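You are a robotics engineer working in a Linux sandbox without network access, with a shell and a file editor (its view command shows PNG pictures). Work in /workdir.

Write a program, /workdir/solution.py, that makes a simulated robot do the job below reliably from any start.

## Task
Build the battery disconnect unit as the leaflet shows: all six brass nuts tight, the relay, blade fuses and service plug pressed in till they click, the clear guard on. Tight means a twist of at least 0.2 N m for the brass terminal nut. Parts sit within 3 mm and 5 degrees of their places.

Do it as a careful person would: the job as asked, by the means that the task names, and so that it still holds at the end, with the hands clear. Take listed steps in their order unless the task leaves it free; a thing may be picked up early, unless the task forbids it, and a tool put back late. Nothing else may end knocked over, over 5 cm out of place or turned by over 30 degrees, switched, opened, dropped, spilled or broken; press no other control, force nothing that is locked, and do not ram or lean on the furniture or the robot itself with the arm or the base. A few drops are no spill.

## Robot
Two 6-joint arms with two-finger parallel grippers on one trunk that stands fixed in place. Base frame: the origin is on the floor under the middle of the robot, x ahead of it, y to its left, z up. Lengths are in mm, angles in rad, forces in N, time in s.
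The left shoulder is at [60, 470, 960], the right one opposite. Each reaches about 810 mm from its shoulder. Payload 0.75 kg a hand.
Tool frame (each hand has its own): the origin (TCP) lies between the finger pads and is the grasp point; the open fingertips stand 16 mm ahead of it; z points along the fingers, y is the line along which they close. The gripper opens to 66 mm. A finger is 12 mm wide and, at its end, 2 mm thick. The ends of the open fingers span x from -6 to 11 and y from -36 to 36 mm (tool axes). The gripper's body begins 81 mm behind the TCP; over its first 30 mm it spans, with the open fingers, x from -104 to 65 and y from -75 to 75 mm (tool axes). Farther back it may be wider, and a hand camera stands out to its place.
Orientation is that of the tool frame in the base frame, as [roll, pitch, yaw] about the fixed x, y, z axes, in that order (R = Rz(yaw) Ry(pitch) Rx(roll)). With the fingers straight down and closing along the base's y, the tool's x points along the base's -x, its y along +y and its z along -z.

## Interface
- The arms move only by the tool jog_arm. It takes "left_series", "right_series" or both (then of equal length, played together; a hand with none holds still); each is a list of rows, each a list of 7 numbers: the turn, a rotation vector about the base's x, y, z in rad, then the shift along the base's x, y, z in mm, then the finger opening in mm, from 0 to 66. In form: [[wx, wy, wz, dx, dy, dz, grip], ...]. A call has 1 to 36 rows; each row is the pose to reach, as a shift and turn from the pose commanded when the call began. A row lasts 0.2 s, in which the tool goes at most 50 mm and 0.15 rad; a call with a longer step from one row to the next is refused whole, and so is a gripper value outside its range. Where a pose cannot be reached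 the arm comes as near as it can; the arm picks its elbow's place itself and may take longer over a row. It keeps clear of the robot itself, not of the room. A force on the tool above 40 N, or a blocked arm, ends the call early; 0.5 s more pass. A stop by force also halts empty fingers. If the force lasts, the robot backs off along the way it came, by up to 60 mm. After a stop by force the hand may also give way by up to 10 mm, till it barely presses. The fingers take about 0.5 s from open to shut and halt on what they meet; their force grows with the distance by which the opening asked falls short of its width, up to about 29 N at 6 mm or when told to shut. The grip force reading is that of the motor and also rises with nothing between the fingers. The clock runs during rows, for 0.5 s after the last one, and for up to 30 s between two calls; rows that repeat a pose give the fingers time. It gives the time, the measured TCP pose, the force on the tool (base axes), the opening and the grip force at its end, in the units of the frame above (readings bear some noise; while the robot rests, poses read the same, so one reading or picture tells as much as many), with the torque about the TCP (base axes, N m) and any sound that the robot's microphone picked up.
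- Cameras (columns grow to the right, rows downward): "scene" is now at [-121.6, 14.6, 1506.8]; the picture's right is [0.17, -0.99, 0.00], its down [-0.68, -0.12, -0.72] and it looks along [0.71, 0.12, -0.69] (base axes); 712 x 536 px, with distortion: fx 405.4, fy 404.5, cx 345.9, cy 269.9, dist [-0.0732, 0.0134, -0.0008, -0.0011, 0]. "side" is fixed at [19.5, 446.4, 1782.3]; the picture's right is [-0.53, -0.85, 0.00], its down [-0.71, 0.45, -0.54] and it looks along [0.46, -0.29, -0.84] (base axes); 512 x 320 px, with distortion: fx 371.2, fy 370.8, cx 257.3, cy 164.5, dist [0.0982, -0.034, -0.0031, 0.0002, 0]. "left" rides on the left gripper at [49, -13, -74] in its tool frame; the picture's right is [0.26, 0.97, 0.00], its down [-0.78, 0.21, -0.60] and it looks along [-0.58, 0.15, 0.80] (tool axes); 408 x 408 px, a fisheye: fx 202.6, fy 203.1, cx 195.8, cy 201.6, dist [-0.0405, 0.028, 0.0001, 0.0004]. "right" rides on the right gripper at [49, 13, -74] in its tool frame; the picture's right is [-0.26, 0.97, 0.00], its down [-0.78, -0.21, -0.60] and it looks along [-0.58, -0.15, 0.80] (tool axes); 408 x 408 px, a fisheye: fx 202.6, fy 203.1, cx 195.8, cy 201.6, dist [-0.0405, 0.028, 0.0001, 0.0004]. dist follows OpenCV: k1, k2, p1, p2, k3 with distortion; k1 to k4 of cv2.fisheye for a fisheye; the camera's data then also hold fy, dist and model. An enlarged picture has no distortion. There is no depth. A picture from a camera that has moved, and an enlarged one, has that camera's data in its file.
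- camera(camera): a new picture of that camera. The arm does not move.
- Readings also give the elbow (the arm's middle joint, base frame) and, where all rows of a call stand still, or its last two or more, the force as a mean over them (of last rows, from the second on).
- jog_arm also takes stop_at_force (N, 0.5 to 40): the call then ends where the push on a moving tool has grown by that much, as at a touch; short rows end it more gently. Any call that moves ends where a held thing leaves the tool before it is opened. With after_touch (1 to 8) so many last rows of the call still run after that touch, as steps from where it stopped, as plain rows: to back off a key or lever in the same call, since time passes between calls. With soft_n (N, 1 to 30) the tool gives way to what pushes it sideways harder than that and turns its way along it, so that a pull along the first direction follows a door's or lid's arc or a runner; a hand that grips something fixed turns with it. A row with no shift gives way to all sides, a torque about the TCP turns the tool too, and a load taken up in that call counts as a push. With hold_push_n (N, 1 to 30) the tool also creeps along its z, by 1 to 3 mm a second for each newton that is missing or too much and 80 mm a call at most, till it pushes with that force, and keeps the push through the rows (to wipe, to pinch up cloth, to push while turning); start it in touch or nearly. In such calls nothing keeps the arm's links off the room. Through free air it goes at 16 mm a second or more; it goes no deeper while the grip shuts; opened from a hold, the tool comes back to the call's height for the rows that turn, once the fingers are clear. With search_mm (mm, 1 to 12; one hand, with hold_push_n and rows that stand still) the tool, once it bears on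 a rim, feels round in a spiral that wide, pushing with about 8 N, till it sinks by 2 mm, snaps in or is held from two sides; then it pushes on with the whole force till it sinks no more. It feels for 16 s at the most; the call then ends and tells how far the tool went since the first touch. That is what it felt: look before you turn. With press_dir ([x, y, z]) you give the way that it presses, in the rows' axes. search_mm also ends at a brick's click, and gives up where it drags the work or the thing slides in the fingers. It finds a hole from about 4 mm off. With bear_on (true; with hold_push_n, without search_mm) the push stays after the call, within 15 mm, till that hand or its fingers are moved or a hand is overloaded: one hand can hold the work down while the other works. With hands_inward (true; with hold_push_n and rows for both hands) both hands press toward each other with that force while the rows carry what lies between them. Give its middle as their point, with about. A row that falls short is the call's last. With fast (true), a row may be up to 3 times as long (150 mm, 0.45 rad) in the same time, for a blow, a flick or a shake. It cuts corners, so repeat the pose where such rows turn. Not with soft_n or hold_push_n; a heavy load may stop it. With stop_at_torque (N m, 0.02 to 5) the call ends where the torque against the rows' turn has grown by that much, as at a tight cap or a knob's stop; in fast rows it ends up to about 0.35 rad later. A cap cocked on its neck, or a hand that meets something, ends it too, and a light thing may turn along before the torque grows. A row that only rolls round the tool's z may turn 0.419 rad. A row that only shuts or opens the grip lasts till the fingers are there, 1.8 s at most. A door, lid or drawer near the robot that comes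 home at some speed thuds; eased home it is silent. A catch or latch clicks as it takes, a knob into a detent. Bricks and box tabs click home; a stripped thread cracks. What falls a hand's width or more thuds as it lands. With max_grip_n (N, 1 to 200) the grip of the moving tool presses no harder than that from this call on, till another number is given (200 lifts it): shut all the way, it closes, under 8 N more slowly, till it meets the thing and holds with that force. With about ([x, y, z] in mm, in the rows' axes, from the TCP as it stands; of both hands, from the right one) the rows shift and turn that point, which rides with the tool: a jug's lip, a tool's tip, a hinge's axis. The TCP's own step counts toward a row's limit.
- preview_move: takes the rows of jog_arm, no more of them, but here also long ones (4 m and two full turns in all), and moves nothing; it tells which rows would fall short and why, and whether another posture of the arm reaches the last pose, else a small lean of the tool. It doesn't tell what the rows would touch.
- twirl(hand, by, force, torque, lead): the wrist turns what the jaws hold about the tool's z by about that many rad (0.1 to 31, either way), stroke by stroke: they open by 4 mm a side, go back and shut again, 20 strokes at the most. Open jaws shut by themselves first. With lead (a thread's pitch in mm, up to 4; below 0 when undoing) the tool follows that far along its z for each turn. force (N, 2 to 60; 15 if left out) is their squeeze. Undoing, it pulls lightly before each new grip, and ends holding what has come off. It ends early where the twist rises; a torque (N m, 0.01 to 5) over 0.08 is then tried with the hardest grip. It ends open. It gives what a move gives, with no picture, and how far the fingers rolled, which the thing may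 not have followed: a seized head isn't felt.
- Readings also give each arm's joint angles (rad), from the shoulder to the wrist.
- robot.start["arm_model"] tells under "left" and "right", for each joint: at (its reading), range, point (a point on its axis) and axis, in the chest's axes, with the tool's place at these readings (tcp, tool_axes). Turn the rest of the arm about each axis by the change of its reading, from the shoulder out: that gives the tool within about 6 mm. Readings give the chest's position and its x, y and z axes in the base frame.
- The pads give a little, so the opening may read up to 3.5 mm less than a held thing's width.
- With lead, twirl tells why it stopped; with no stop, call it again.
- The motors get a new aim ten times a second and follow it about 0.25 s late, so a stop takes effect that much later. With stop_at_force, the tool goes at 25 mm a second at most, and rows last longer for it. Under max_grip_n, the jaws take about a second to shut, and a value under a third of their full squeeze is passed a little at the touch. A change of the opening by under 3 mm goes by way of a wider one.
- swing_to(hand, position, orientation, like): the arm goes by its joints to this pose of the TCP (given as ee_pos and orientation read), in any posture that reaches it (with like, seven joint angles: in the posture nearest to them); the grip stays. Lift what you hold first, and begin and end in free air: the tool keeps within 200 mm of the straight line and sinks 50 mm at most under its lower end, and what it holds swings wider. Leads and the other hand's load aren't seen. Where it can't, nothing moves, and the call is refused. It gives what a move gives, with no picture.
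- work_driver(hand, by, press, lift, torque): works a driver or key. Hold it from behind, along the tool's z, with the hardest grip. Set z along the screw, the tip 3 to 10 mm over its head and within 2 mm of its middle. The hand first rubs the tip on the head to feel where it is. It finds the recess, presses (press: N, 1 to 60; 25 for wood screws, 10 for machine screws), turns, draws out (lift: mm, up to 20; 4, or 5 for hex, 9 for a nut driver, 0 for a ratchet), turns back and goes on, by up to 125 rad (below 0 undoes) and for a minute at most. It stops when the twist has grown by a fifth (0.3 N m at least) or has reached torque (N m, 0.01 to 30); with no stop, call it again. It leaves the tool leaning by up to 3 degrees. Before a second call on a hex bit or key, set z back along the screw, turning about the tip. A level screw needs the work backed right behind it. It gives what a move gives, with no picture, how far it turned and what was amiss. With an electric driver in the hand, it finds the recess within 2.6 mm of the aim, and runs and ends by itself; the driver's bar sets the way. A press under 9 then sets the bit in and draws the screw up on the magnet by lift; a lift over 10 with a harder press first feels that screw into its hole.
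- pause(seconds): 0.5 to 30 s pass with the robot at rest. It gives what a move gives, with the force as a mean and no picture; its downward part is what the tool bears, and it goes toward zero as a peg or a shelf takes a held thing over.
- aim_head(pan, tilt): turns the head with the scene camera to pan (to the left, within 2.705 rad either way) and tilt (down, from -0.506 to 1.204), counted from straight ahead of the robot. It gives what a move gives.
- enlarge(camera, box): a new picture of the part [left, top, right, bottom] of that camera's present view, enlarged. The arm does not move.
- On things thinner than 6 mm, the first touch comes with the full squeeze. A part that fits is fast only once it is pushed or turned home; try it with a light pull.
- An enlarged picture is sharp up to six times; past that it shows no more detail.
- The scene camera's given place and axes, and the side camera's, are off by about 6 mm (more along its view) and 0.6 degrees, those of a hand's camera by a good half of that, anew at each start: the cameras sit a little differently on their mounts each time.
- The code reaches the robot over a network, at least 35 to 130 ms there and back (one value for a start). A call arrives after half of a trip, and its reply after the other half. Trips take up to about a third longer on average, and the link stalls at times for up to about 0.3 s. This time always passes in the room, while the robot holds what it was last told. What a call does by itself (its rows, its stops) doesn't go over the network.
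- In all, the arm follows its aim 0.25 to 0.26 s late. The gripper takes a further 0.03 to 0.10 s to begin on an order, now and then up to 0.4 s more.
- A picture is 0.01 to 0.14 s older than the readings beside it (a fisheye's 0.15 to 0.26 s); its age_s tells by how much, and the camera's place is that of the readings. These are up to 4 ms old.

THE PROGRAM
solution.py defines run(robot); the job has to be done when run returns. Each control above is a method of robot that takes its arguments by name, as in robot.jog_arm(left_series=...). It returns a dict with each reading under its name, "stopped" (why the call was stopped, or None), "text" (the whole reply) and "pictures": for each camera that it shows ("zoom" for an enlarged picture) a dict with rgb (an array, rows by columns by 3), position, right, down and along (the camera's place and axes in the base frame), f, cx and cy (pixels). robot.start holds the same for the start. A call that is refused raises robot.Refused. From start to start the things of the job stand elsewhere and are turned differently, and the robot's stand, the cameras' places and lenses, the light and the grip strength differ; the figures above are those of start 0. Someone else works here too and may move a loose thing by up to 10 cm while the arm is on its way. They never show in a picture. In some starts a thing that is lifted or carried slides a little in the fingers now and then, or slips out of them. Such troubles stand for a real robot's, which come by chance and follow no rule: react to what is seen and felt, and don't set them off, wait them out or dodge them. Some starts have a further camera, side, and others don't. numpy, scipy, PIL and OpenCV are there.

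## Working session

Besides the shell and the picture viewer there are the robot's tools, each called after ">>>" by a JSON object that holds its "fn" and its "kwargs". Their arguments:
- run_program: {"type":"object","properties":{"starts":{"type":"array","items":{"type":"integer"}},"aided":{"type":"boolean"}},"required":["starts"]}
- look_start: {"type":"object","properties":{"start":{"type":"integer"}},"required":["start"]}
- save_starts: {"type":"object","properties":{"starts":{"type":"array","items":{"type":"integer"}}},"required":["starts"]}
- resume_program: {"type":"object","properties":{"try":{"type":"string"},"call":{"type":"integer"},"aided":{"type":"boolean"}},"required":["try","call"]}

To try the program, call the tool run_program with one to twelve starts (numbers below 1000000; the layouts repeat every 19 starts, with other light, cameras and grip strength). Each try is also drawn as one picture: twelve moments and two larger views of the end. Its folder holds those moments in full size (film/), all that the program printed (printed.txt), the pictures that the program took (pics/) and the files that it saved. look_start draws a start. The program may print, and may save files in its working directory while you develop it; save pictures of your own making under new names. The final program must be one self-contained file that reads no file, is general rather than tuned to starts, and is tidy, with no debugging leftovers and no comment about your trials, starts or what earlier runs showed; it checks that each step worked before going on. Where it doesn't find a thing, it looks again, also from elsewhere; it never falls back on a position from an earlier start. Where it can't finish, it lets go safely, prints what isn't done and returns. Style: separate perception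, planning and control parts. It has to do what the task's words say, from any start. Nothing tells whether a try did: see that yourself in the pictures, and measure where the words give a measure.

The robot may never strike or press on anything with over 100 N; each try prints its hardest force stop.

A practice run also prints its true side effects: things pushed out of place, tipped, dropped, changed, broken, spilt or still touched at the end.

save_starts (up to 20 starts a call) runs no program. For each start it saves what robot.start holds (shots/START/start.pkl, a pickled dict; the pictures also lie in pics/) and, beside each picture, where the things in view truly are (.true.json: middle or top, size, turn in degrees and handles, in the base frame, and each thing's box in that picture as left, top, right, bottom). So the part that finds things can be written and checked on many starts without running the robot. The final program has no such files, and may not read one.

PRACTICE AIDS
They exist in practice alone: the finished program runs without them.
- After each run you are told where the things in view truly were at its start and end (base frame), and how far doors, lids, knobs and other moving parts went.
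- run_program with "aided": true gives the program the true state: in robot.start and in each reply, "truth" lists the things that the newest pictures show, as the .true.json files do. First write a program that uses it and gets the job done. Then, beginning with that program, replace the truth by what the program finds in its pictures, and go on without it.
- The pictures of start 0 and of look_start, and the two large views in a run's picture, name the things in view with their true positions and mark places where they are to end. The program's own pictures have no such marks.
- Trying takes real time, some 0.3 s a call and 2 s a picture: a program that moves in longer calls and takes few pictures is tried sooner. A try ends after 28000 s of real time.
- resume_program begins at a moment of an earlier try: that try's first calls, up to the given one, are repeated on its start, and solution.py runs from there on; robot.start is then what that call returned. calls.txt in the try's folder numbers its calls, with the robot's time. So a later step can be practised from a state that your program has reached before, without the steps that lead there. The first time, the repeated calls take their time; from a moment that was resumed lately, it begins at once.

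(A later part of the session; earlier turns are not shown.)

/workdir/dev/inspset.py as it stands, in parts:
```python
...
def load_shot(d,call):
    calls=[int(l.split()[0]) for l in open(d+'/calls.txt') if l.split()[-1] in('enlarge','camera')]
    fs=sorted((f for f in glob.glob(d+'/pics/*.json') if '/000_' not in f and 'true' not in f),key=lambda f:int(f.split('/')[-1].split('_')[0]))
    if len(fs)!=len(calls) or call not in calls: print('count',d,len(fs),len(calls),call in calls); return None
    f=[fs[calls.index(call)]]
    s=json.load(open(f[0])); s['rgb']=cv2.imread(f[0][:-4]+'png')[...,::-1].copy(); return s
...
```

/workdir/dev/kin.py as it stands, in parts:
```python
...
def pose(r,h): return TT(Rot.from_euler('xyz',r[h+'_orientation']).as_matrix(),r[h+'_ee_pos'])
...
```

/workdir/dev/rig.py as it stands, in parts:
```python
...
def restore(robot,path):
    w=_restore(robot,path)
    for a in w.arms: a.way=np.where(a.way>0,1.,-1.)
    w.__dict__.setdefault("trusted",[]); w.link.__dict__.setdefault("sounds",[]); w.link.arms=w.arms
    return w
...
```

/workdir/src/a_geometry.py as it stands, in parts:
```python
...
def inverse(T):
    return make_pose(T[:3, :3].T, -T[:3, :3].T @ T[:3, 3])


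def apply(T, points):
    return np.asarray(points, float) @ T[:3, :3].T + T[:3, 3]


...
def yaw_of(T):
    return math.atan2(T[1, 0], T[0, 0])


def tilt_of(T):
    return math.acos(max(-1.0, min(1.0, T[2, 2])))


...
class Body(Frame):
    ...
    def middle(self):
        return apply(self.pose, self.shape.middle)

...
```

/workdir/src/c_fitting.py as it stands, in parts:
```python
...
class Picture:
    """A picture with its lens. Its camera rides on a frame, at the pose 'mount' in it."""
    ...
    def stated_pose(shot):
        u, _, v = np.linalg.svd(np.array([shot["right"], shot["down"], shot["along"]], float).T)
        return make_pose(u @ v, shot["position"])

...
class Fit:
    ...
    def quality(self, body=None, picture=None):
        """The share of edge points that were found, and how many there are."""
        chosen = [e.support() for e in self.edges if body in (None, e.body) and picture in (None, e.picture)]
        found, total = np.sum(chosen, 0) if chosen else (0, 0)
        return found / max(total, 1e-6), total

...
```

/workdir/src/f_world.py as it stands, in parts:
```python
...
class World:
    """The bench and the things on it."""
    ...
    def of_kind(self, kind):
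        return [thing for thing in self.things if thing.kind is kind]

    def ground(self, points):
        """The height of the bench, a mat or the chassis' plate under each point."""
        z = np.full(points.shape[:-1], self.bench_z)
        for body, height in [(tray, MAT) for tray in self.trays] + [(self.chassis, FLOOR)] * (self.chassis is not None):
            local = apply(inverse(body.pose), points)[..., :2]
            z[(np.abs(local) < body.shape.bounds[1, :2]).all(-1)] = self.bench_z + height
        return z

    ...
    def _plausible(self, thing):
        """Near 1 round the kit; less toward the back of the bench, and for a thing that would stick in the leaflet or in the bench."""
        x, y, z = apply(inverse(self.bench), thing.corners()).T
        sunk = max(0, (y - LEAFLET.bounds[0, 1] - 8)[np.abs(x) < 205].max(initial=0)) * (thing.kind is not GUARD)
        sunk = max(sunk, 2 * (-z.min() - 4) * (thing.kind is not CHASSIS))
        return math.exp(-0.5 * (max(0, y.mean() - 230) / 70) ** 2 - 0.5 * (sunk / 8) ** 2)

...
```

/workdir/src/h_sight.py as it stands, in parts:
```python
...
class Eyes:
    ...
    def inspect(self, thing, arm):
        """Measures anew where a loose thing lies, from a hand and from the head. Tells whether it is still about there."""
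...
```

```bash
cd /workdir; cat > tmp/u5.py <<'E'
from inspset import *
os.chdir('/tmp')
for d,c0 in (('/workdir/runs/050_start122',76),('/workdir/runs/050_start27',82),('/workdir/runs/050_start8',74)):
    w=restore(None,d+'/ck_*cal.pkl'); a=w.arms[1]; W=w.world
    shots=[load_shot(d,c) for c in (c0,c0+1)]; shots=[s for s in shots if s is not None]
    T=Picture.stated_pose(shots[-1])@inverse(a.model.camera)
    w.link.readings=dict(w.link.readings,right_ee_pos=T[:3,3],right_orientation=Rotation.from_matrix(T[:3,:3]).as_euler('xyz'),right_gripper_width=53.4)
    c=max(W.of_kind(CONTACTOR),key=lambda c:c.pose[0,3]); P0=c.pose.copy()
    print(d,'belief',c.middle(),'tilt %.1f yaw %.1f'%(tilt_of(c.pose)/DEG,yaw_of(c.pose)/DEG),c.pose[:3,2])
    it=iter(shots); w.link.shot=lambda *a,**k: next(it)
    j=World._judge
    def jj(s,*a,**k):
        r=j(s,*a,**k); t=r[2]; print('   judge rank %.2f merit %.2f q %.2f ev %.2f'%(r[0],r[1],*t.debug[:2]),'plaus %.2f'%s._plausible(t),t.middle(),t.pose[:3,2],'yaw %.1f'%(yaw_of(t.pose)/DEG),[round(t.debug[2].quality(picture=p)[0],2) for p in a[1]],'sink %.1f'%(apply(t.pose,t.shape.points)[:,2]-s.ground(apply(t.pose,t.shape.points))).min()); return r
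    World._judge=jj; t0=time.time(); print(w.eyes.inspect(c,a),time.time()-t0); World._judge=j
E
./py tmp/u5.py
```

```text
/workdir/runs/050_start122 belief [ 761.27 -355.17  774.27] tilt 16.3 yaw -166.2 [0.28 0.01 0.96]
   judge rank 19.37 merit 0.03 q 0.26 ev 0.28 plaus 0.68 [ 790.14 -351.85  765.85] [ 0.22 -0.    0.98] yaw -16.2 [np.float64(0.26)] sink -7.5
   judge rank 128.75 merit 0.17 q 0.50 ev 0.33 plaus 1.00 [ 761.12 -353.59  776.15] [ 0.28 -0.    0.96] yaw -170.1 [np.float64(0.5)] sink 1.9
   judge rank 143.94 merit 0.12 q 0.47 ev 0.25 plaus 1.00 [ 761.23 -353.49  776.16] [ 0.28 -0.    0.96] yaw 30.3 [np.float64(0.47)] sink 1.9
   judge rank 24.04 merit 0.05 q 0.34 ev 0.15 plaus 1.00 [ 759.49 -354.05  777.01] [ 0.27 -0.    0.96] yaw 155.3 [np.float64(0.34)] sink 2.5
   judge rank 0.00 merit 0.00 q 0.36 ev 0.02 plaus 0.00 [ 756.84 -353.59  760.69] [-0.37  0.   -0.93] yaw 40.0 [np.float64(0.36)] sink -23.7
   judge rank 33.91 merit 0.06 q 0.35 ev 0.18 plaus 1.00 [ 760.56 -354.22  776.47] [0.28 0.   0.96] yaw 102.0 [np.float64(0.35)] sink 2.3
   judge rank 0.00 merit 0.00 q 0.21 ev -0.01 plaus 1.00 [ 759.28 -354.21  776.48] [ 0.11 -0.06  0.99] yaw 30.9 [np.float64(0.21)] sink -0.8
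   judge rank 4.54 merit 0.01 q 0.23 ev 0.07 plaus 1.00 [ 759.47 -353.76  776.2 ] [ 0.11 -0.02  0.99] yaw -168.9 [np.float64(0.23)] sink -0.1
   judge rank 81.29 merit 0.12 q 0.40 ev 0.29 plaus 1.00 [ 759.18 -354.09  776.84] [0.28 0.01 0.96] yaw -166.0 [np.float64(0.36), np.float64(0.44)] sink 2.2
   judge rank 75.05 merit 0.11 q 0.40 ev 0.28 plaus 1.00 [ 759.25 -354.06  776.83] [0.28 0.01 0.96] yaw 13.9 [np.float64(0.35), np.float64(0.45)] sink 2.2
   judge rank 0.00 merit 0.00 q 0.24 ev -0.14 plaus 0.01 [ 756.23 -353.59  763.74] [-0.27  0.02 -0.96] yaw -144.5 [np.float64(0.14), np.float64(0.34)] sink -15.9
   judge rank 22.49 merit 0.04 q 0.36 ev 0.11 plaus 1.00 [ 760.17 -353.98  776.17] [0.3  0.01 0.96] yaw -77.5 [np.float64(0.27), np.float64(0.44)] sink 1.7
   judge rank 30.21 merit 0.04 q 0.28 ev 0.20 plaus 1.00 [ 760.94 -353.69  776.32] [ 0.22 -0.01  0.98] yaw -159.2 [np.float64(0.28), np.float64(0.29)] sink 2.1
   judge rank 10.50 merit 0.02 q 0.23 ev 0.18 plaus 1.00 [ 759.47 -353.84  777.81] [ 0.16 -0.01  0.99] yaw 11.3 [np.float64(0.17), np.float64(0.28)] sink 2.3
True 0.9380083084106445
/workdir/runs/050_start27 belief [ 768.55 -349.75  766.7 ] tilt 16.2 yaw -166.3 [0.28 0.01 0.96]
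   judge rank 55.49 merit 0.08 q 0.28 ev 0.44 plaus 1.00 [ 790.75 -348.3   761.15] [0.18 0.01 0.98] yaw -168.6 [np.float64(0.28)] sink -4.1
   judge rank 272.47 merit 0.20 q 0.48 ev 0.41 plaus 1.00 [ 768.82 -348.36  767.71] [ 0.28 -0.    0.96] yaw 28.2 [np.float64(0.48)] sink 1.0
   judge rank 31.99 merit 0.05 q 0.25 ev 0.41 plaus 1.00 [ 770.96 -347.85  767.04] [ 0.27 -0.    0.96] yaw 158.9 [np.float64(0.25)] sink 0.5
   judge rank 77.65 merit 0.08 q 0.36 ev 0.21 plaus 1.00 [ 766.24 -348.6   769.02] [ 0.27 -0.    0.96] yaw 115.2 [np.float64(0.36)] sink 1.8
   judge rank 0.00 merit 0.00 q 0.36 ev 0.02 plaus 0.00 [ 765.04 -348.3   751.79] [-0.33 -0.01 -0.94] yaw 35.7 [np.float64(0.36)] sink -24.3
   judge rank 109.14 merit 0.10 q 0.39 ev 0.27 plaus 1.00 [ 768.18 -348.68  768.02] [ 0.28 -0.    0.96] yaw 118.8 [np.float64(0.39)] sink 1.4
   judge rank 183.75 merit 0.16 q 0.41 ev 0.38 plaus 1.00 [ 770.27 -348.13  768.34] [ 0.23 -0.01  0.97] yaw 30.4 [np.float64(0.41)] sink 2.3
   judge rank 95.23 merit 0.08 q 0.38 ev 0.22 plaus 1.00 [ 770.54 -348.11  768.2 ] [ 0.22 -0.01  0.97] yaw 114.9 [np.float64(0.38)] sink 1.4
   judge rank 152.17 merit 0.12 q 0.42 ev 0.28 plaus 1.00 [ 766.64 -349.04  768.56] [0.28 0.01 0.96] yaw -166.5 [np.float64(0.41), np.float64(0.44)] sink 1.9
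   judge rank 141.82 merit 0.12 q 0.41 ev 0.29 plaus 1.00 [ 766.73 -349.01  768.53] [0.27 0.01 0.96] yaw 13.5 [np.float64(0.39), np.float64(0.44)] sink 1.9
   judge rank 0.00 merit 0.00 q 0.16 ev -0.11 plaus 0.00 [ 764.3  -349.32  754.87] [-0.26 -0.   -0.96] yaw 141.4 [np.float64(0.18), np.float64(0.15)] sink -17.1
   judge rank 5.56 merit 0.01 q 0.19 ev 0.20 plaus 1.00 [ 765.67 -348.63  769.19] [0.26 0.   0.96] yaw -143.9 [np.float64(0.12), np.float64(0.25)] sink 2.0
   judge rank 58.90 merit 0.09 q 0.37 ev 0.23 plaus 1.00 [ 766.63 -349.14  769.34] [0.24 0.01 0.97] yaw -161.3 [np.float64(0.39), np.float64(0.36)] sink 2.6
   judge rank 43.21 merit 0.07 q 0.33 ev 0.24 plaus 1.00 [ 767.01 -348.91  769.26] [0.24 0.01 0.97] yaw 8.0 [np.float64(0.32), np.float64(0.34)] sink 1.9
True 0.6806738376617432
/workdir/runs/050_start8 belief [ 771.22 -353.12  768.96] tilt 16.3 yaw 13.7 [0.28 0.01 0.96]
   judge rank 26.91 merit 0.06 q 0.30 ev 0.27 plaus 1.00 [ 785.43 -346.27  765.18] [ 0.24 -0.01  0.97] yaw -114.8 [np.float64(0.3)] sink -3.2
   judge rank 377.32 merit 0.25 q 0.53 ev 0.48 plaus 1.00 [ 771.18 -352.18  770.15] [ 0.27 -0.    0.96] yaw 11.3 [np.float64(0.53)] sink 1.4
   judge rank 139.60 merit 0.10 q 0.50 ev 0.20 plaus 1.00 [ 770.97 -352.43  770.14] [0.27 0.   0.96] yaw 95.7 [np.float64(0.5)] sink 1.3
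   judge rank 43.69 merit 0.06 q 0.29 ev 0.27 plaus 1.00 [ 770.56 -352.03  770.37] [0.27 0.   0.96] yaw -102.2 [np.float64(0.29)] sink 1.6
   judge rank 0.00 merit 0.00 q 0.33 ev 0.04 plaus 0.00 [ 767.9  -351.76  753.87] [-0.33 -0.01 -0.94] yaw -1.3 [np.float64(0.33)] sink -26.0
   judge rank 23.59 merit 0.03 q 0.27 ev 0.23 plaus 1.00 [ 770.54 -352.05  770.48] [ 0.27 -0.    0.96] yaw 103.1 [np.float64(0.27)] sink 1.7
   judge rank 26.23 merit 0.04 q 0.27 ev 0.24 plaus 1.00 [ 770.78 -352.23  769.78] [ 0.14 -0.03  0.99] yaw 11.3 [np.float64(0.27)] sink -0.9
   judge rank 89.95 merit 0.07 q 0.43 ev 0.16 plaus 1.00 [ 773.02 -351.72  770.41] [ 0.23 -0.01  0.97] yaw 98.9 [np.float64(0.43)] sink 1.4
   judge rank 45.12 merit 0.06 q 0.30 ev 0.35 plaus 0.79 [ 799.27 -350.05  760.93] [ 0.19 -0.01  0.98] yaw -7.5 [np.float64(0.3)] sink -6.7
   judge rank 278.73 merit 0.21 q 0.49 ev 0.43 plaus 1.00 [ 771.22 -352.07  770.06] [ 0.27 -0.    0.96] yaw 179.1 [np.float64(0.49)] sink 1.2
   judge rank 23.70 merit 0.03 q 0.30 ev 0.13 plaus 1.00 [ 769.36 -352.79  771.08] [ 0.26 -0.    0.97] yaw 143.2 [np.float64(0.3)] sink 1.7
   judge rank 63.96 merit 0.08 q 0.46 ev 0.18 plaus 1.00 [ 770.13 -352.23  770.74] [ 0.26 -0.    0.97] yaw -52.8 [np.float64(0.46)] sink 1.4
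   judge rank 0.00 merit 0.00 q 0.34 ev 0.05 plaus 0.00 [ 767.91 -351.77  753.85] [-0.33 -0.01 -0.94] yaw 164.4 [np.float64(0.34)] sink -25.9
   judge rank 113.46 merit 0.08 q 0.49 ev 0.16 plaus 1.00 [ 770.18 -352.22  770.63] [ 0.26 -0.    0.96] yaw -81.7 [np.float64(0.49)] sink 1.3
   judge rank 10.27 merit 0.02 q 0.23 ev 0.18 plaus 1.00 [ 770.69 -352.07  769.91] [ 0.13 -0.02  0.99] yaw 173.0 [np.float64(0.23)] sink -0.7
   judge rank 63.12 merit 0.06 q 0.36 ev 0.16 plaus 1.00 [ 773.27 -351.7   770.26] [ 0.23 -0.01  0.97] yaw -78.0 [np.float64(0.36)] sink 2.1
   judge rank 257.05 merit 0.17 q 0.51 ev 0.34 plaus 1.00 [ 769.99 -352.48  770.34] [0.28 0.01 0.96] yaw 13.8 [np.float64(0.52), np.float64(0.5)] sink 1.4
   judge rank 254.67 merit 0.17 q 0.51 ev 0.34 plaus 1.00 [ 770.   -352.48  770.34] [0.28 0.01 0.96] yaw 13.8 [np.float64(0.52), np.float64(0.5)] sink 1.4
   judge rank 0.00 merit 0.00 q 0.29 ev -0.06 plaus 0.00 [ 766.56 -352.29  755.15] [-0.36 -0.02 -0.93] yaw -4.5 [np.float64(0.17), np.float64(0.4)] sink -26.4
   judge rank 64.51 merit 0.06 q 0.41 ev 0.14 plaus 1.00 [ 770.17 -352.52  770.25] [0.28 0.01 0.96] yaw 93.1 [np.float64(0.38), np.float64(0.43)] sink 1.3
   judge rank 173.07 merit 0.14 q 0.43 ev 0.32 plaus 1.00 [ 770.24 -352.52  770.76] [0.26 0.   0.97] yaw 17.3 [np.float64(0.45), np.float64(0.41)] sink 2.0
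   judge rank 78.84 merit 0.11 q 0.40 ev 0.29 plaus 1.00 [ 770.18 -352.57  771.11] [0.24 0.   0.97] yaw 19.1 [np.float64(0.42), np.float64(0.37)] sink 1.9
True 0.8855094909667969
```

```bash
cd /workdir; wc -l src/*; cat src/g_control.py
```

```text
      0 src/__pycache__
    322 src/a_geometry.py
    136 src/b_kinematics.py
    275 src/c_fitting.py
    199 src/d_models.py
    212 src/e_search.py
    255 src/f_world.py
    242 src/g_control.py
    200 src/h_sight.py
      6 src/head.txt
    198 src/i_holds.py
    377 src/i_planning.py
    344 src/j_skills.py
    221 src/k_job.py
   2987 total
from b_kinematics import *  # build: drop
from c_fitting import *  # build: drop
from d_models import *  # build: drop
from collections import namedtuple  # build: import

# ----------------------------------------------------------------------------
# Control: moving a soft arm to where it truly is wanted
# ----------------------------------------------------------------------------

WIDEST = 66.0
MOST_ROWS = 36
BENT = 1.1      # with the elbow straighter than this, friction reads as a force near the stop's limit when the arm draws in


# grasp: the thing's pose in the tool frame; width: the opening's reading; origin: the thing's pose before it was taken.
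Held = namedtuple("Held", "thing grasp width origin")


class Trouble(Exception):
    """A step did not go as planned."""


class Lost(Trouble):
    """A thing is not where it was believed to be."""

    def __init__(self, thing, how="is not where it was"):
        super().__init__(f"the {thing.kind.name} {how}")
        self.thing = thing


class Link:
    """The calls to the robot, and its latest readings."""

    def __init__(self, robot):
        self.robot, self.readings, self.lenses = robot, robot.start, robot.start["pictures"]
        self.arms, self.sounds = [], []
        self.calls = 0  # build: drop

    def call(self, name, **arguments):
        self.calls += 1  # build: drop
        try:
            reply = getattr(self.robot, name)(**arguments)
        except self.robot.Refused as refusal:
            raise Trouble(f"the robot refused {name}: {refusal}") from None
        self.sounds += [reply["heard"]] if reply.get("heard") else []
        if reply.get("heard") or reply.get("stopped") and "torque grew" not in reply["stopped"]:  # build: drop
            print("   !", self.calls, name, reply.get("heard"), reply.get("stopped"))  # build: drop
        if "left_ee_pos" in reply:
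            self.readings = reply
        return reply

    def shot(self, camera, bounds=None):
        if bounds is None:
            return self.call("camera", camera=camera)["pictures"][camera]
        return self.call("enlarge", camera=camera, box=[int(round(b)) for b in bounds])["pictures"]["zoom"]

    def tool(self, side):
        R = Rotation.from_euler("xyz", self.readings[side + "_orientation"]).as_matrix()
        return make_pose(R, self.readings[side + "_ee_pos"])


class Arm:
    """One arm. A joint rests short of its command by its friction and load, so commands lead the joints' way by that much."""

    STIFFNESS = 1e3 * np.array([120.0, 165.0, 220.0, 100.0, 100.0, 100.0])        # N mm for each rad

    def __init__(self, link, side):
        self.link, self.side, self.chain = link, side, Chain(side)
        camera = inverse(link.tool(side)) @ Picture.stated_pose(link.lenses[side])
        self.model = Calibration(self.chain, camera)
        self.command = None
        self.way = np.ones(6)      # +1 or -1: the way in which each joint last moved
        self.opening = WIDEST
        self.held = None
        link.arms.append(self)

    def joints(self):
        return self.chain.solve(self.link.tool(self.side))

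    def pose(self):
        return self.model.pose(self.joints())

    def eye(self):
        return self.pose() @ self.model.mount()

    def bodies(self, q=None, opening=None):
        """The upper arm, the forearm, the palm and the two fingers."""
        upper, fore, tool = self.model.links(self.joints() if q is None else q)
        return [Body(UPPER_ARM_SHAPE, upper), Body(FOREARM_SHAPE, fore)] + hand_bodies(self.side, tool, self.width() if opening is None else opening)

    def width(self):
        return self.link.readings[self.side + "_gripper_width"]

    def force(self):
        return np.array(self.link.readings[self.side + "_ft_force"])

    def give(self, q, force, torque=(0, 0, 0)):
        """How far the joints give way when the tool exerts this force (N) and torque (N mm)."""
        return self.chain.jacobian(q).T @ np.r_[force, torque] / self.STIFFNESS

    def lead(self, q, way):
        upper, fore, tool = self.chain.links(q)
        out = np.array([math.cos(q[0]), self.chain.sign * math.sin(q[0]), 0])
        wrist, forearm, hand = (fore[:3, 3] - upper[:3, 3]) @ out / 100, FOREARM * fore[:3, 2] @ out / 100, WRIST_TO_TOOL * tool[:3, 2] @ out / 100
        sag = np.array([0, 0.55 - 5.37 * wrist, -1.9 - 1.74 * (forearm + 0.3 * hand), 0, -hand, 0])
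        friction = np.array([2.4, 7.4 + 2.69 * wrist, 7.2, 2.5, 3.6, 2.8])
        load = self.give(q, UP * (self.held.thing.kind.weight if self.held else 0))
        return 1e-3 * (sag + way * friction) + load + 0.45 * way * np.abs(load)

    def resync(self):
        """Makes the commanded pose known, as it is neither at the start nor after a stop of either arm."""
        self.command = self.joints() + self.lead(self.joints(), 0)
        T = self.chain.pose(self.command)
        self.link.call("swing_to", hand=self.side, position=T[:3, 3].tolist(),
                       orientation=Rotation.from_matrix(T[:3, :3]).as_euler("xyz").tolist())

    def send(self, commands, opening=None, **options):
        """Commands these joint angles, a row each; a step that is too long for a row is cut up. Tells why it was stopped, if it was."""
        self.opening = self.opening if opening is None else float(np.clip(opening, 0, WIDEST))
        steps = [self.command]
        for command in np.clip(commands, JOINT_RANGE[:, 0] + 0.005, JOINT_RANGE[:, 1] - 0.005):
            step = self.chain.jacobian((steps[-1] + command) / 2) @ (command - steps[-1])
            count = int(max(norm(step[:3]) / 44, norm(step[3:]) / (0.138 if norm((command - steps[-1])[:5]) > 1e-9 else 0.41))) + 1
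            steps += list(np.linspace(steps[-1], command, count + 1)[1:])
        return play({self: steps[1:]}, **options)

    def rows(self, commands):
        origin = self.chain.pose(self.command)
        return [np.roll(difference(self.chain.pose(q), origin), 3).tolist() + [self.opening] for q in commands]

    def mind_held(self, stop):
        """After a call: keeps track of the thing in the hand."""
        thing = self.held.thing
        thing.pose = self.pose() @ self.held.grasp
        if self.width() < self.held.width - 4 or stop and f"({self.side} hand): the held thing left" in stop:
            self.held = None
            raise Lost(thing, f"slipped from the {self.side} hand")

    def commands_for(self, targets):
        """The commands under which the joints pass through these angles."""
        commands, farthest = [], self.joints()
        for target in targets:
            moves = ((target - farthest) * self.way > 0) | (np.abs(target - farthest) > 0.0015)
            self.way = np.where(moves, np.where(target > farthest, 1.0, -1.0), self.way)
            farthest = np.where(moves, target, farthest)
            commands.append(target + self.lead(target, self.way))
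        return np.array(commands)

    def follow(self, targets, opening=None, **options):
        """Passes through these joint angles, a row each, and comes to rest. Tells why it was stopped, if it was."""
        return self.send(self.commands_for(list(targets) + [targets[-1]]), opening, **options)

    def paced(self, waypoints, speed):
        """Joint angles, one set for each row, along waypoints at up to speed (mm/s), with a soft start and end."""
        points = np.array([self.joints()] + list(waypoints))
        steps = [self.chain.jacobian((a + b) / 2) @ (b - a) for a, b in zip(points, points[1:])]
        speeds = np.minimum(speed, 25 + 350 * np.maximum(0, (points[1:, 2] + points[:-1, 2]) / 2 - 0.82))
        time = np.r_[0, np.cumsum([max(norm(s[:3]), 300 * norm(s[3:]), 1e-6) for s in steps] / speeds)]
        count = int(time[-1] / 0.2) + 2
        pace = np.minimum(1, np.minimum(np.arange(count) + 1, np.arange(count)[::-1] + 1) / 2)
        return list(np.array([np.interp(np.cumsum(pace) / pace.sum() * time[-1], time, column) for column in points.T]).T)

    def glide(self, waypoints, speed=190.0, opening=None):
        """Goes through joint waypoints in free air. Friction alone may stop a stretched arm, which then goes on more slowly."""
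        waypoints = np.array(waypoints)
        for attempt in range(7):
            stop = self.follow(self.paced(waypoints, speed), opening)
            if not stop:
                return self.confirm(self.model.pose(waypoints[-1]), 12.0)
            if attempt > 1 and self.joints()[2] > BENT + 0.3:
                break
            waypoints, speed = waypoints[np.abs(waypoints - self.joints()).sum(1).argmin():], 20 if attempt % 2 else 10
            if attempt and self.joints()[2] < BENT + 0.15 and waypoints[:, 2].max() > self.joints()[2] + 0.05:
                self._bend_elbow()
                waypoints = waypoints[np.argmax(np.r_[waypoints[:-1, 2] > self.joints()[2], True]):]
        raise Trouble(f"the {self.side} arm was stopped: {stop}")

    def _bend_elbow(self):
        """Lifts by the shoulder while the elbow opens, then bends the elbow while the shoulder sinks: so their friction cancels in the reading."""
        for step in ((-0.19, -0.05), (0.03, 0.25)):
            if self.follow(np.linspace(self.joints(), self.joints() + (0, *step, 0, -sum(step), 0), 8)[1:]):
                break

    def line(self, *poses):
        """Joint waypoints along straight lines from where the tool is through poses."""
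        waypoints, last = [], self.pose()
        for T in poses:
            step = difference(T, last)
            count = int(max(norm(step[:3]) / 5, norm(step[3:]) / 0.05)) + 1
            waypoints += [nudge(last, step * (k + 1) / count) for k in range(count)]
            last = T
        return list(self.model.solve(np.array(waypoints)))

    def approach(self, T, start):
        """Comes to T along the fingers, from so far back. Each command lands with an error of its own, so after a bad one it comes again."""
        aim = T
        for back in (start, 12, 12):
            self.glide(self.line(aim @ shift(z=-back), aim), 40)
            miss = difference(T, self.pose())
            if norm(miss[:3]) < 2.4:
                break
            aim = nudge(aim, 0.5 * miss)
        self.confirm(T, 5.0)

    def near(self, T, within):
        return norm(difference(T, self.pose())[:3]) < within

    def confirm(self, T, within):
        if not self.near(T, within):
            raise Trouble(f"the {self.side} hand did not get to where it was sent")

    def press(self, T, force):
        """Goes on to the pose T, and bears down there with this force."""
        commands = list(self.commands_for(self.paced(self.line(T), 15)))
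        push = self.give(self.model.solve(T), -force * UP)
        return self.send(commands + [commands[-1] + share * push for share in np.r_[np.linspace(0, 1, int(force / 2.5) + 2)[1:], 1]])

    def ease(self, q=None):
        """Takes the push off the joints, so that they stay where they are, or creep toward q."""
        q = self.joints() if q is None else q
        self.send([q + self.lead(q, 0)])

    def grip(self, opening, **options):
        """Moves only the fingers."""
        self.send([self.command], opening, **options)


def play(commands, **options):
    """Sends each arm its joint commands, as many for one as for the other. Tells why they were stopped, if they were."""
    link = next(iter(commands)).link
    for first in range(0, max(map(len, commands.values())), MOST_ROWS):
        batches = {arm: steps[first:first + MOST_ROWS] for arm, steps in commands.items()}
        stop = link.call("jog_arm", **{arm.side + "_series": arm.rows(batch) for arm, batch in batches.items()}, **options)["stopped"]
        for arm, batch in batches.items():
            arm.command = batch[-1]
        for arm in link.arms if stop else ():
            arm.resync()
        for arm in (arm for arm in batches if arm.held):
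            arm.mind_held(stop)
        if stop:
            return stop
    return Nonewc: src/__pycache__: Is a directory
```

```bash
cd /workdir; cat src/h_sight.py
```

```text
from f_world import *  # build: drop
from g_control import *  # build: drop

# ----------------------------------------------------------------------------
# Perception: taking pictures and measuring in them
# ----------------------------------------------------------------------------

HEAD_AIM = dict(pan=0.0, tilt=0.85)
SURVEYED = np.array(list(itertools.product((235, 880), (-690, 690), (740, 800))), float)


class Eyes:
    """The head's camera, which stays as it is aimed, and the cameras of the hands."""

    def __init__(self, link, world, arms):
        self.link, self.world, self.arms = link, world, arms
        self.head = None

    def robot(self):
        return [body for arm in self.arms for body in arm.bodies()]

    def scene(self):
        return self.world.bodies() + self.world.furniture + self.robot()

    def survey(self):
        """One sharp picture of the whole bench."""
        if self.head is None:
            self.link.call("aim_head", **HEAD_AIM)
        wide = self.link.shot("scene")
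        self.head = self.head or Frame(Picture.stated_pose(wide))
        picture = Picture(wide, self.head)
        pixels = np.clip(picture.project(SURVEYED), 0, picture.size)
        tile = np.round(picture.size / 5.5)
        starts = [np.linspace(a, b - t, int((b - a - t) / (t - 12)) + 2) for a, b, t in zip(pixels.min(0), pixels.max(0), tile)]
        tiles = [self.link.shot("scene", (u, v, u + tile[0], v + tile[1])) for v in starts[1] for u in starts[0]]
        return Picture(stitched(tiles, wide), self.head)

    def _close_up(self, camera, frame, points, margin):
        lens = Picture(self.link.lenses[camera], frame)
        pixels = np.clip(lens.project((points[:, None] + margin * np.vstack([np.eye(3), -np.eye(3)])).reshape(-1, 3)), 0, lens.size)
        size = lens.size * np.clip((np.ptp(pixels, axis=0) / lens.size).max(), 1 / 6, 1)
        if size[0] > 0.55 * lens.size[0]:
            return Picture(self.link.shot(camera), frame)
        low = np.clip((pixels.min(0) + pixels.max(0) - size) / 2, 0, lens.size - size)
        return Picture(self.link.shot(camera, np.r_[low, low + size]), frame)

    def from_head(self, points, margin=10.0):
        return self._close_up("scene", self.head, points, margin)

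    def from_hand(self, arm, points=None, margin=5.0, frame=None):
        """The hand's picture of these points, or its whole picture."""
        frame = frame or Frame(arm.eye())
        return Picture(self.link.shot(arm.side), frame) if points is None else self._close_up(arm.side, frame, points, margin)

    def take_bearings(self, arm):
        """Finds where the hand's camera is from the chassis and the mats, and corrects the arm's model. Tells whether it could."""
        q, frame = arm.joints(), Frame(arm.eye())
        doubt = arm.model.doubt(q)
        frame.belief, frame.weight = frame.pose.copy(), np.linalg.inv(2 * doubt)
        wide, marks = self.from_hand(arm, frame=frame), [self.world.chassis] + self.world.trays
        pairs, scene = [(wide, body) for body in marks], self.scene()
        if np.trace(doubt[3:, 3:]) > DEG ** 2:
            for step in (3, 2):
                Fit(pairs, [frame], scene, 400).run((step,), search=True)
        Fit(pairs, [frame], scene, 600).run((2, 1))
        close = self.from_hand(arm, apply(self.world.chassis.pose, [(-60, -75, 30), (60, -75, 30), (0, 36, 60)]), frame=frame)
        frame.expect(3, DEG)
        fit = Fit(pairs + [(close, self.world.chassis)], [frame], scene, 900).run((1, 1))
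        quality, count = fit.quality(self.world.chassis)
        self.last = fit, quality, count  # build: drop
        if quality > 0.3 and count > 100:
            arm.model.learn(q, frame.pose, frame.covariance)
            return True
        return False

    def share_seen(self, frame, body, points=None):
        """The share of a body, or of some points, that nothing else hides from a camera."""
        points = apply(body.pose, body.shape.skin(body.shape.radius / 4)) if points is None else points
        sight = points - frame.pose[:3, 3]
        far = cast_rays([other for other in self.scene() if other is not body], frame.pose[:3, 3], unit(sight))[0]
        return float(np.mean(far > np.linalg.norm(sight, axis=1) - 3))

    def inspect(self, thing, arm):
        """Measures anew where a loose thing lies, from a hand and from the head. Tells whether it is still about there."""
        others, kind = [body for body in self.scene() if body is not thing], thing.kind
        pictures, search = [], None
        if self.share_seen(self.head, thing) > 0.5:
            pictures.append(self.from_head(thing.corners(), 15))
            plain = apply(thing.pose, kind.plain.skin(kind.plain.radius / 6))
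            if self.share_seen(self.head, thing, plain) > 0.6 and not self.world.over_chassis(thing):
                search = self.world.search_at(self.world.coloured(pictures[0], others), kind, pictures[0].project(plain.mean(0)))
        near = self.from_hand(arm, thing.corners(), 10)
        sought = self.world.candidates(self.world.coloured(near, others), kind, others, (thing.middle(), 22))
        merit, seen = self.world.best_of(kind, [thing.pose] + [found.pose for _, found in sought[:1]], pictures + [near], others, search)
        self.note(seen.debug[2], f"inspect {kind.name} {merit:.2f}")  # build: drop
        if merit < (0.1 if search else 0.18):
            return False
        alike = [seen.pose, seen.pose @ QUARTER_TURN] if kind is RELAY and seen.pose[2, 2] > 0.7 else [seen.pose]
        thing.pose = kind.nearest(min(alike, key=lambda T: kind.off(T, thing.pose)[1]), thing.pose)
        return True

    def _with_head(self, thing, points, pictures):
        """Adds the head's picture of these points if enough of the thing shows. Gives the frames that are then free."""
        if self.share_seen(self.head, thing) < 0.25:
            return []
        pictures.append(self.from_head(points, 15))
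        pictures[-1].frame = Frame(self.head.pose).expect(0.7, 0.01 * DEG)
        return [pictures[-1].frame]

    def _refit(self, thing, arm, guesses, spread, turn, axes=np.eye(3)):
        """Fits a thing near each of the guessed poses, give or take spread and turn, or more if need be. Keeps the best, and tells how well it fits."""
        corners = np.vstack([apply(T, thing.shape.hull) for T in guesses])
        pictures, fits = [self.from_hand(arm, corners, 8)], []
        frames = self._with_head(thing, corners, pictures)
        for leeway in (0, 1, 3):
            for guess in guesses if leeway < 3 or max(fits)[1] < 0.36 else ():
                for frame in frames:
                    frame.pose = frame.belief.copy()
                thing.pose = guess
                for searching, steps in ((leeway > 0, (0.5 + 0.5 * leeway, 0.5)), (False, (0.4, 0.2))):
                    thing.expect(np.multiply(spread, leeway if searching else 1), turn * (leeway if searching else 1), axes=axes)
                    fit = Fit([(picture, thing) for picture in pictures], [thing] + frames, self.scene(), 400).run(steps, searching, thing.middle())
                strain, quality = difference(thing.pose, guess), fit.quality()[0]
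                fits.append((quality - min(0.15, 0.01 * strain @ thing.weight @ strain), quality, len(fits), thing.pose))
                thing.debug = fit if max(fits) is fits[-1] else thing.debug  # build: drop
        _, quality, _, thing.pose = max(fits)
        self.note(thing.debug, f"refit {thing.kind.name} {max(fits)[2]}")  # build: drop
        return quality

    def see_held(self, arm, others=()):
        """Measures how the thing lies in the hand: about as believed, or in one of the other grasps. Tells whether it is there."""
        thing, tool = arm.held.thing, arm.pose()
        quality = self._refit(thing, arm, [tool @ grasp for grasp in (arm.held.grasp, *others)], (2, 1, 2), np.array([2, 4, 2]) * DEG, tool[:3, :3])
        print("   held q %.2f" % quality, difference(inverse(tool) @ thing.pose, arm.held.grasp) * [1, 1, 1, 57, 57, 57])  # build: drop
        arm.held = arm.held._replace(grasp=inverse(tool) @ thing.pose)
        return quality > 0.25

    def see_left(self, arm, thing):
        """Measures where a thing lies that the hand has just let go of. Tells whether it is about where it was left."""
        before = thing.pose  # build: drop
        quality = self._refit(thing, arm, [thing.pose], 2.0, 3 * DEG)
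        print("   left q %.2f" % quality, difference(thing.pose, before) * [1, 1, 1, 57, 57, 57])  # build: drop
        return quality > 0.25

    def see_seat(self, arm, sights):
        """Measures the held thing and the chassis together, round these points. Gives the chassis' pose as the arm's model sees it."""
        thing, tool, frame = arm.held.thing, arm.pose(), Frame(arm.eye())
        pictures = [self.from_hand(arm, point[None], 22, frame) for point in sights if self.share_seen(frame, thing, point + 12 * np.vstack([np.eye(3), -np.eye(3)])) > 0.3]
        pictures.append(self.from_hand(arm, frame=frame))
        chassis = Thing(CHASSIS, self.world.chassis.pose).expect(1.0, 0.2 * DEG)
        thing.expect((0.7, 0.4, 0.7), np.array([0.7, 1.5, 0.7]) * DEG, axes=tool[:3, :3])
        free = [thing, chassis] + self._with_head(thing, sights, pictures)
        scene = [chassis if body is self.world.chassis else body for body in self.scene()]
        fit = Fit(list(itertools.product(pictures, (thing, chassis))), free, scene, 400)
        fit.run((0.5, 0.25, 0.2), at=thing.middle())
        self.note(fit, f"seat {thing.kind.name}")  # build: drop
        arm.held = arm.held._replace(grasp=inverse(tool) @ thing.pose)
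        return chassis.pose

    def see_chassis(self, spread=2.0):
        """Measures anew, from the head, where the chassis stands: about where it was, or else shifted and turned a good deal."""
        chassis, best = Thing(CHASSIS, self.world.chassis.pose), (0.25, None)
        scene = [chassis if body is self.world.chassis else body for body in self.scene()]
        for leeway, yaws in ((spread, [0]), (7.0, [0, -7, 7, -14, 14])):
            picture = self.from_head(self.world.chassis.corners(), 3 * leeway)
            for yaw in yaws:
                chassis.pose = self.world.chassis.pose @ make_pose(rot_z(yaw * DEG))
                for searching, size in ((True, leeway), (False, 1.0)):
                    chassis.expect((size, size, 0.02), (1e-5, 1e-5, 0.5 * size * DEG))
                    fit = Fit([(picture, chassis)], [chassis], scene, 1200).run((max(1, size / 2), 0.6), searching, chassis.middle())
                best = max(best, (fit.quality()[0], chassis.pose), key=lambda found: found[0])
                print("   chassis q %.2f" % fit.quality()[0], (difference(chassis.pose, self.world.chassis.pose) * [1, 1, 1, 57, 57, 57])[[0, 1, 5]])  # build: drop
                self.note(fit, "chassis") if not yaw else None  # build: drop
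            if best[0] > 0.4:
                break
        if best[1] is None:
            raise Trouble("the chassis is not where it was")
        self.world.move_chassis(best[1])

    def see_at(self, kind, pose):
        """A thing of this kind that the head sees at about this pose, by its edges and its colours; or None."""
        thing = Thing(kind, pose).expect((1, 1, 4), 2 * DEG)
        picture = self.from_head(thing.corners(), 60)
        quality = Fit([(picture, thing)], [thing], self.scene() + [thing], 250).run((1.5, 0.8, 0.3), True, thing.middle()).quality()[0]
        return thing if quality > 0.3 and quality + self.world.evidence(self.world.coloured(picture, []), thing) > 0.6 else None

    def take_stock(self):
        """Surveys the bench: forgets the loose things that are gone from their spots, and seeks all that are missing."""
        picture, held = self.survey(), [arm.held.thing for arm in self.arms if arm.held]
        for thing in [thing for thing in self.world.things if not thing.place and thing not in held]:
            others = [body for body in self.scene() if body is not thing]
            if self.share_seen(self.head, thing) > 0.5 and not self.world.shows(picture, thing, others):
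                print("   gone:", thing.kind.name)  # build: drop
                self.world.forget(thing)
        self.world.find(picture, PARTS, self.robot())
        __import__("rig").keep_scene(picture, self)  # build: drop

    def note(self, fit, text):  # build: drop
        import rig  # build: drop
        rig.show(fit, text)  # build: drop
```

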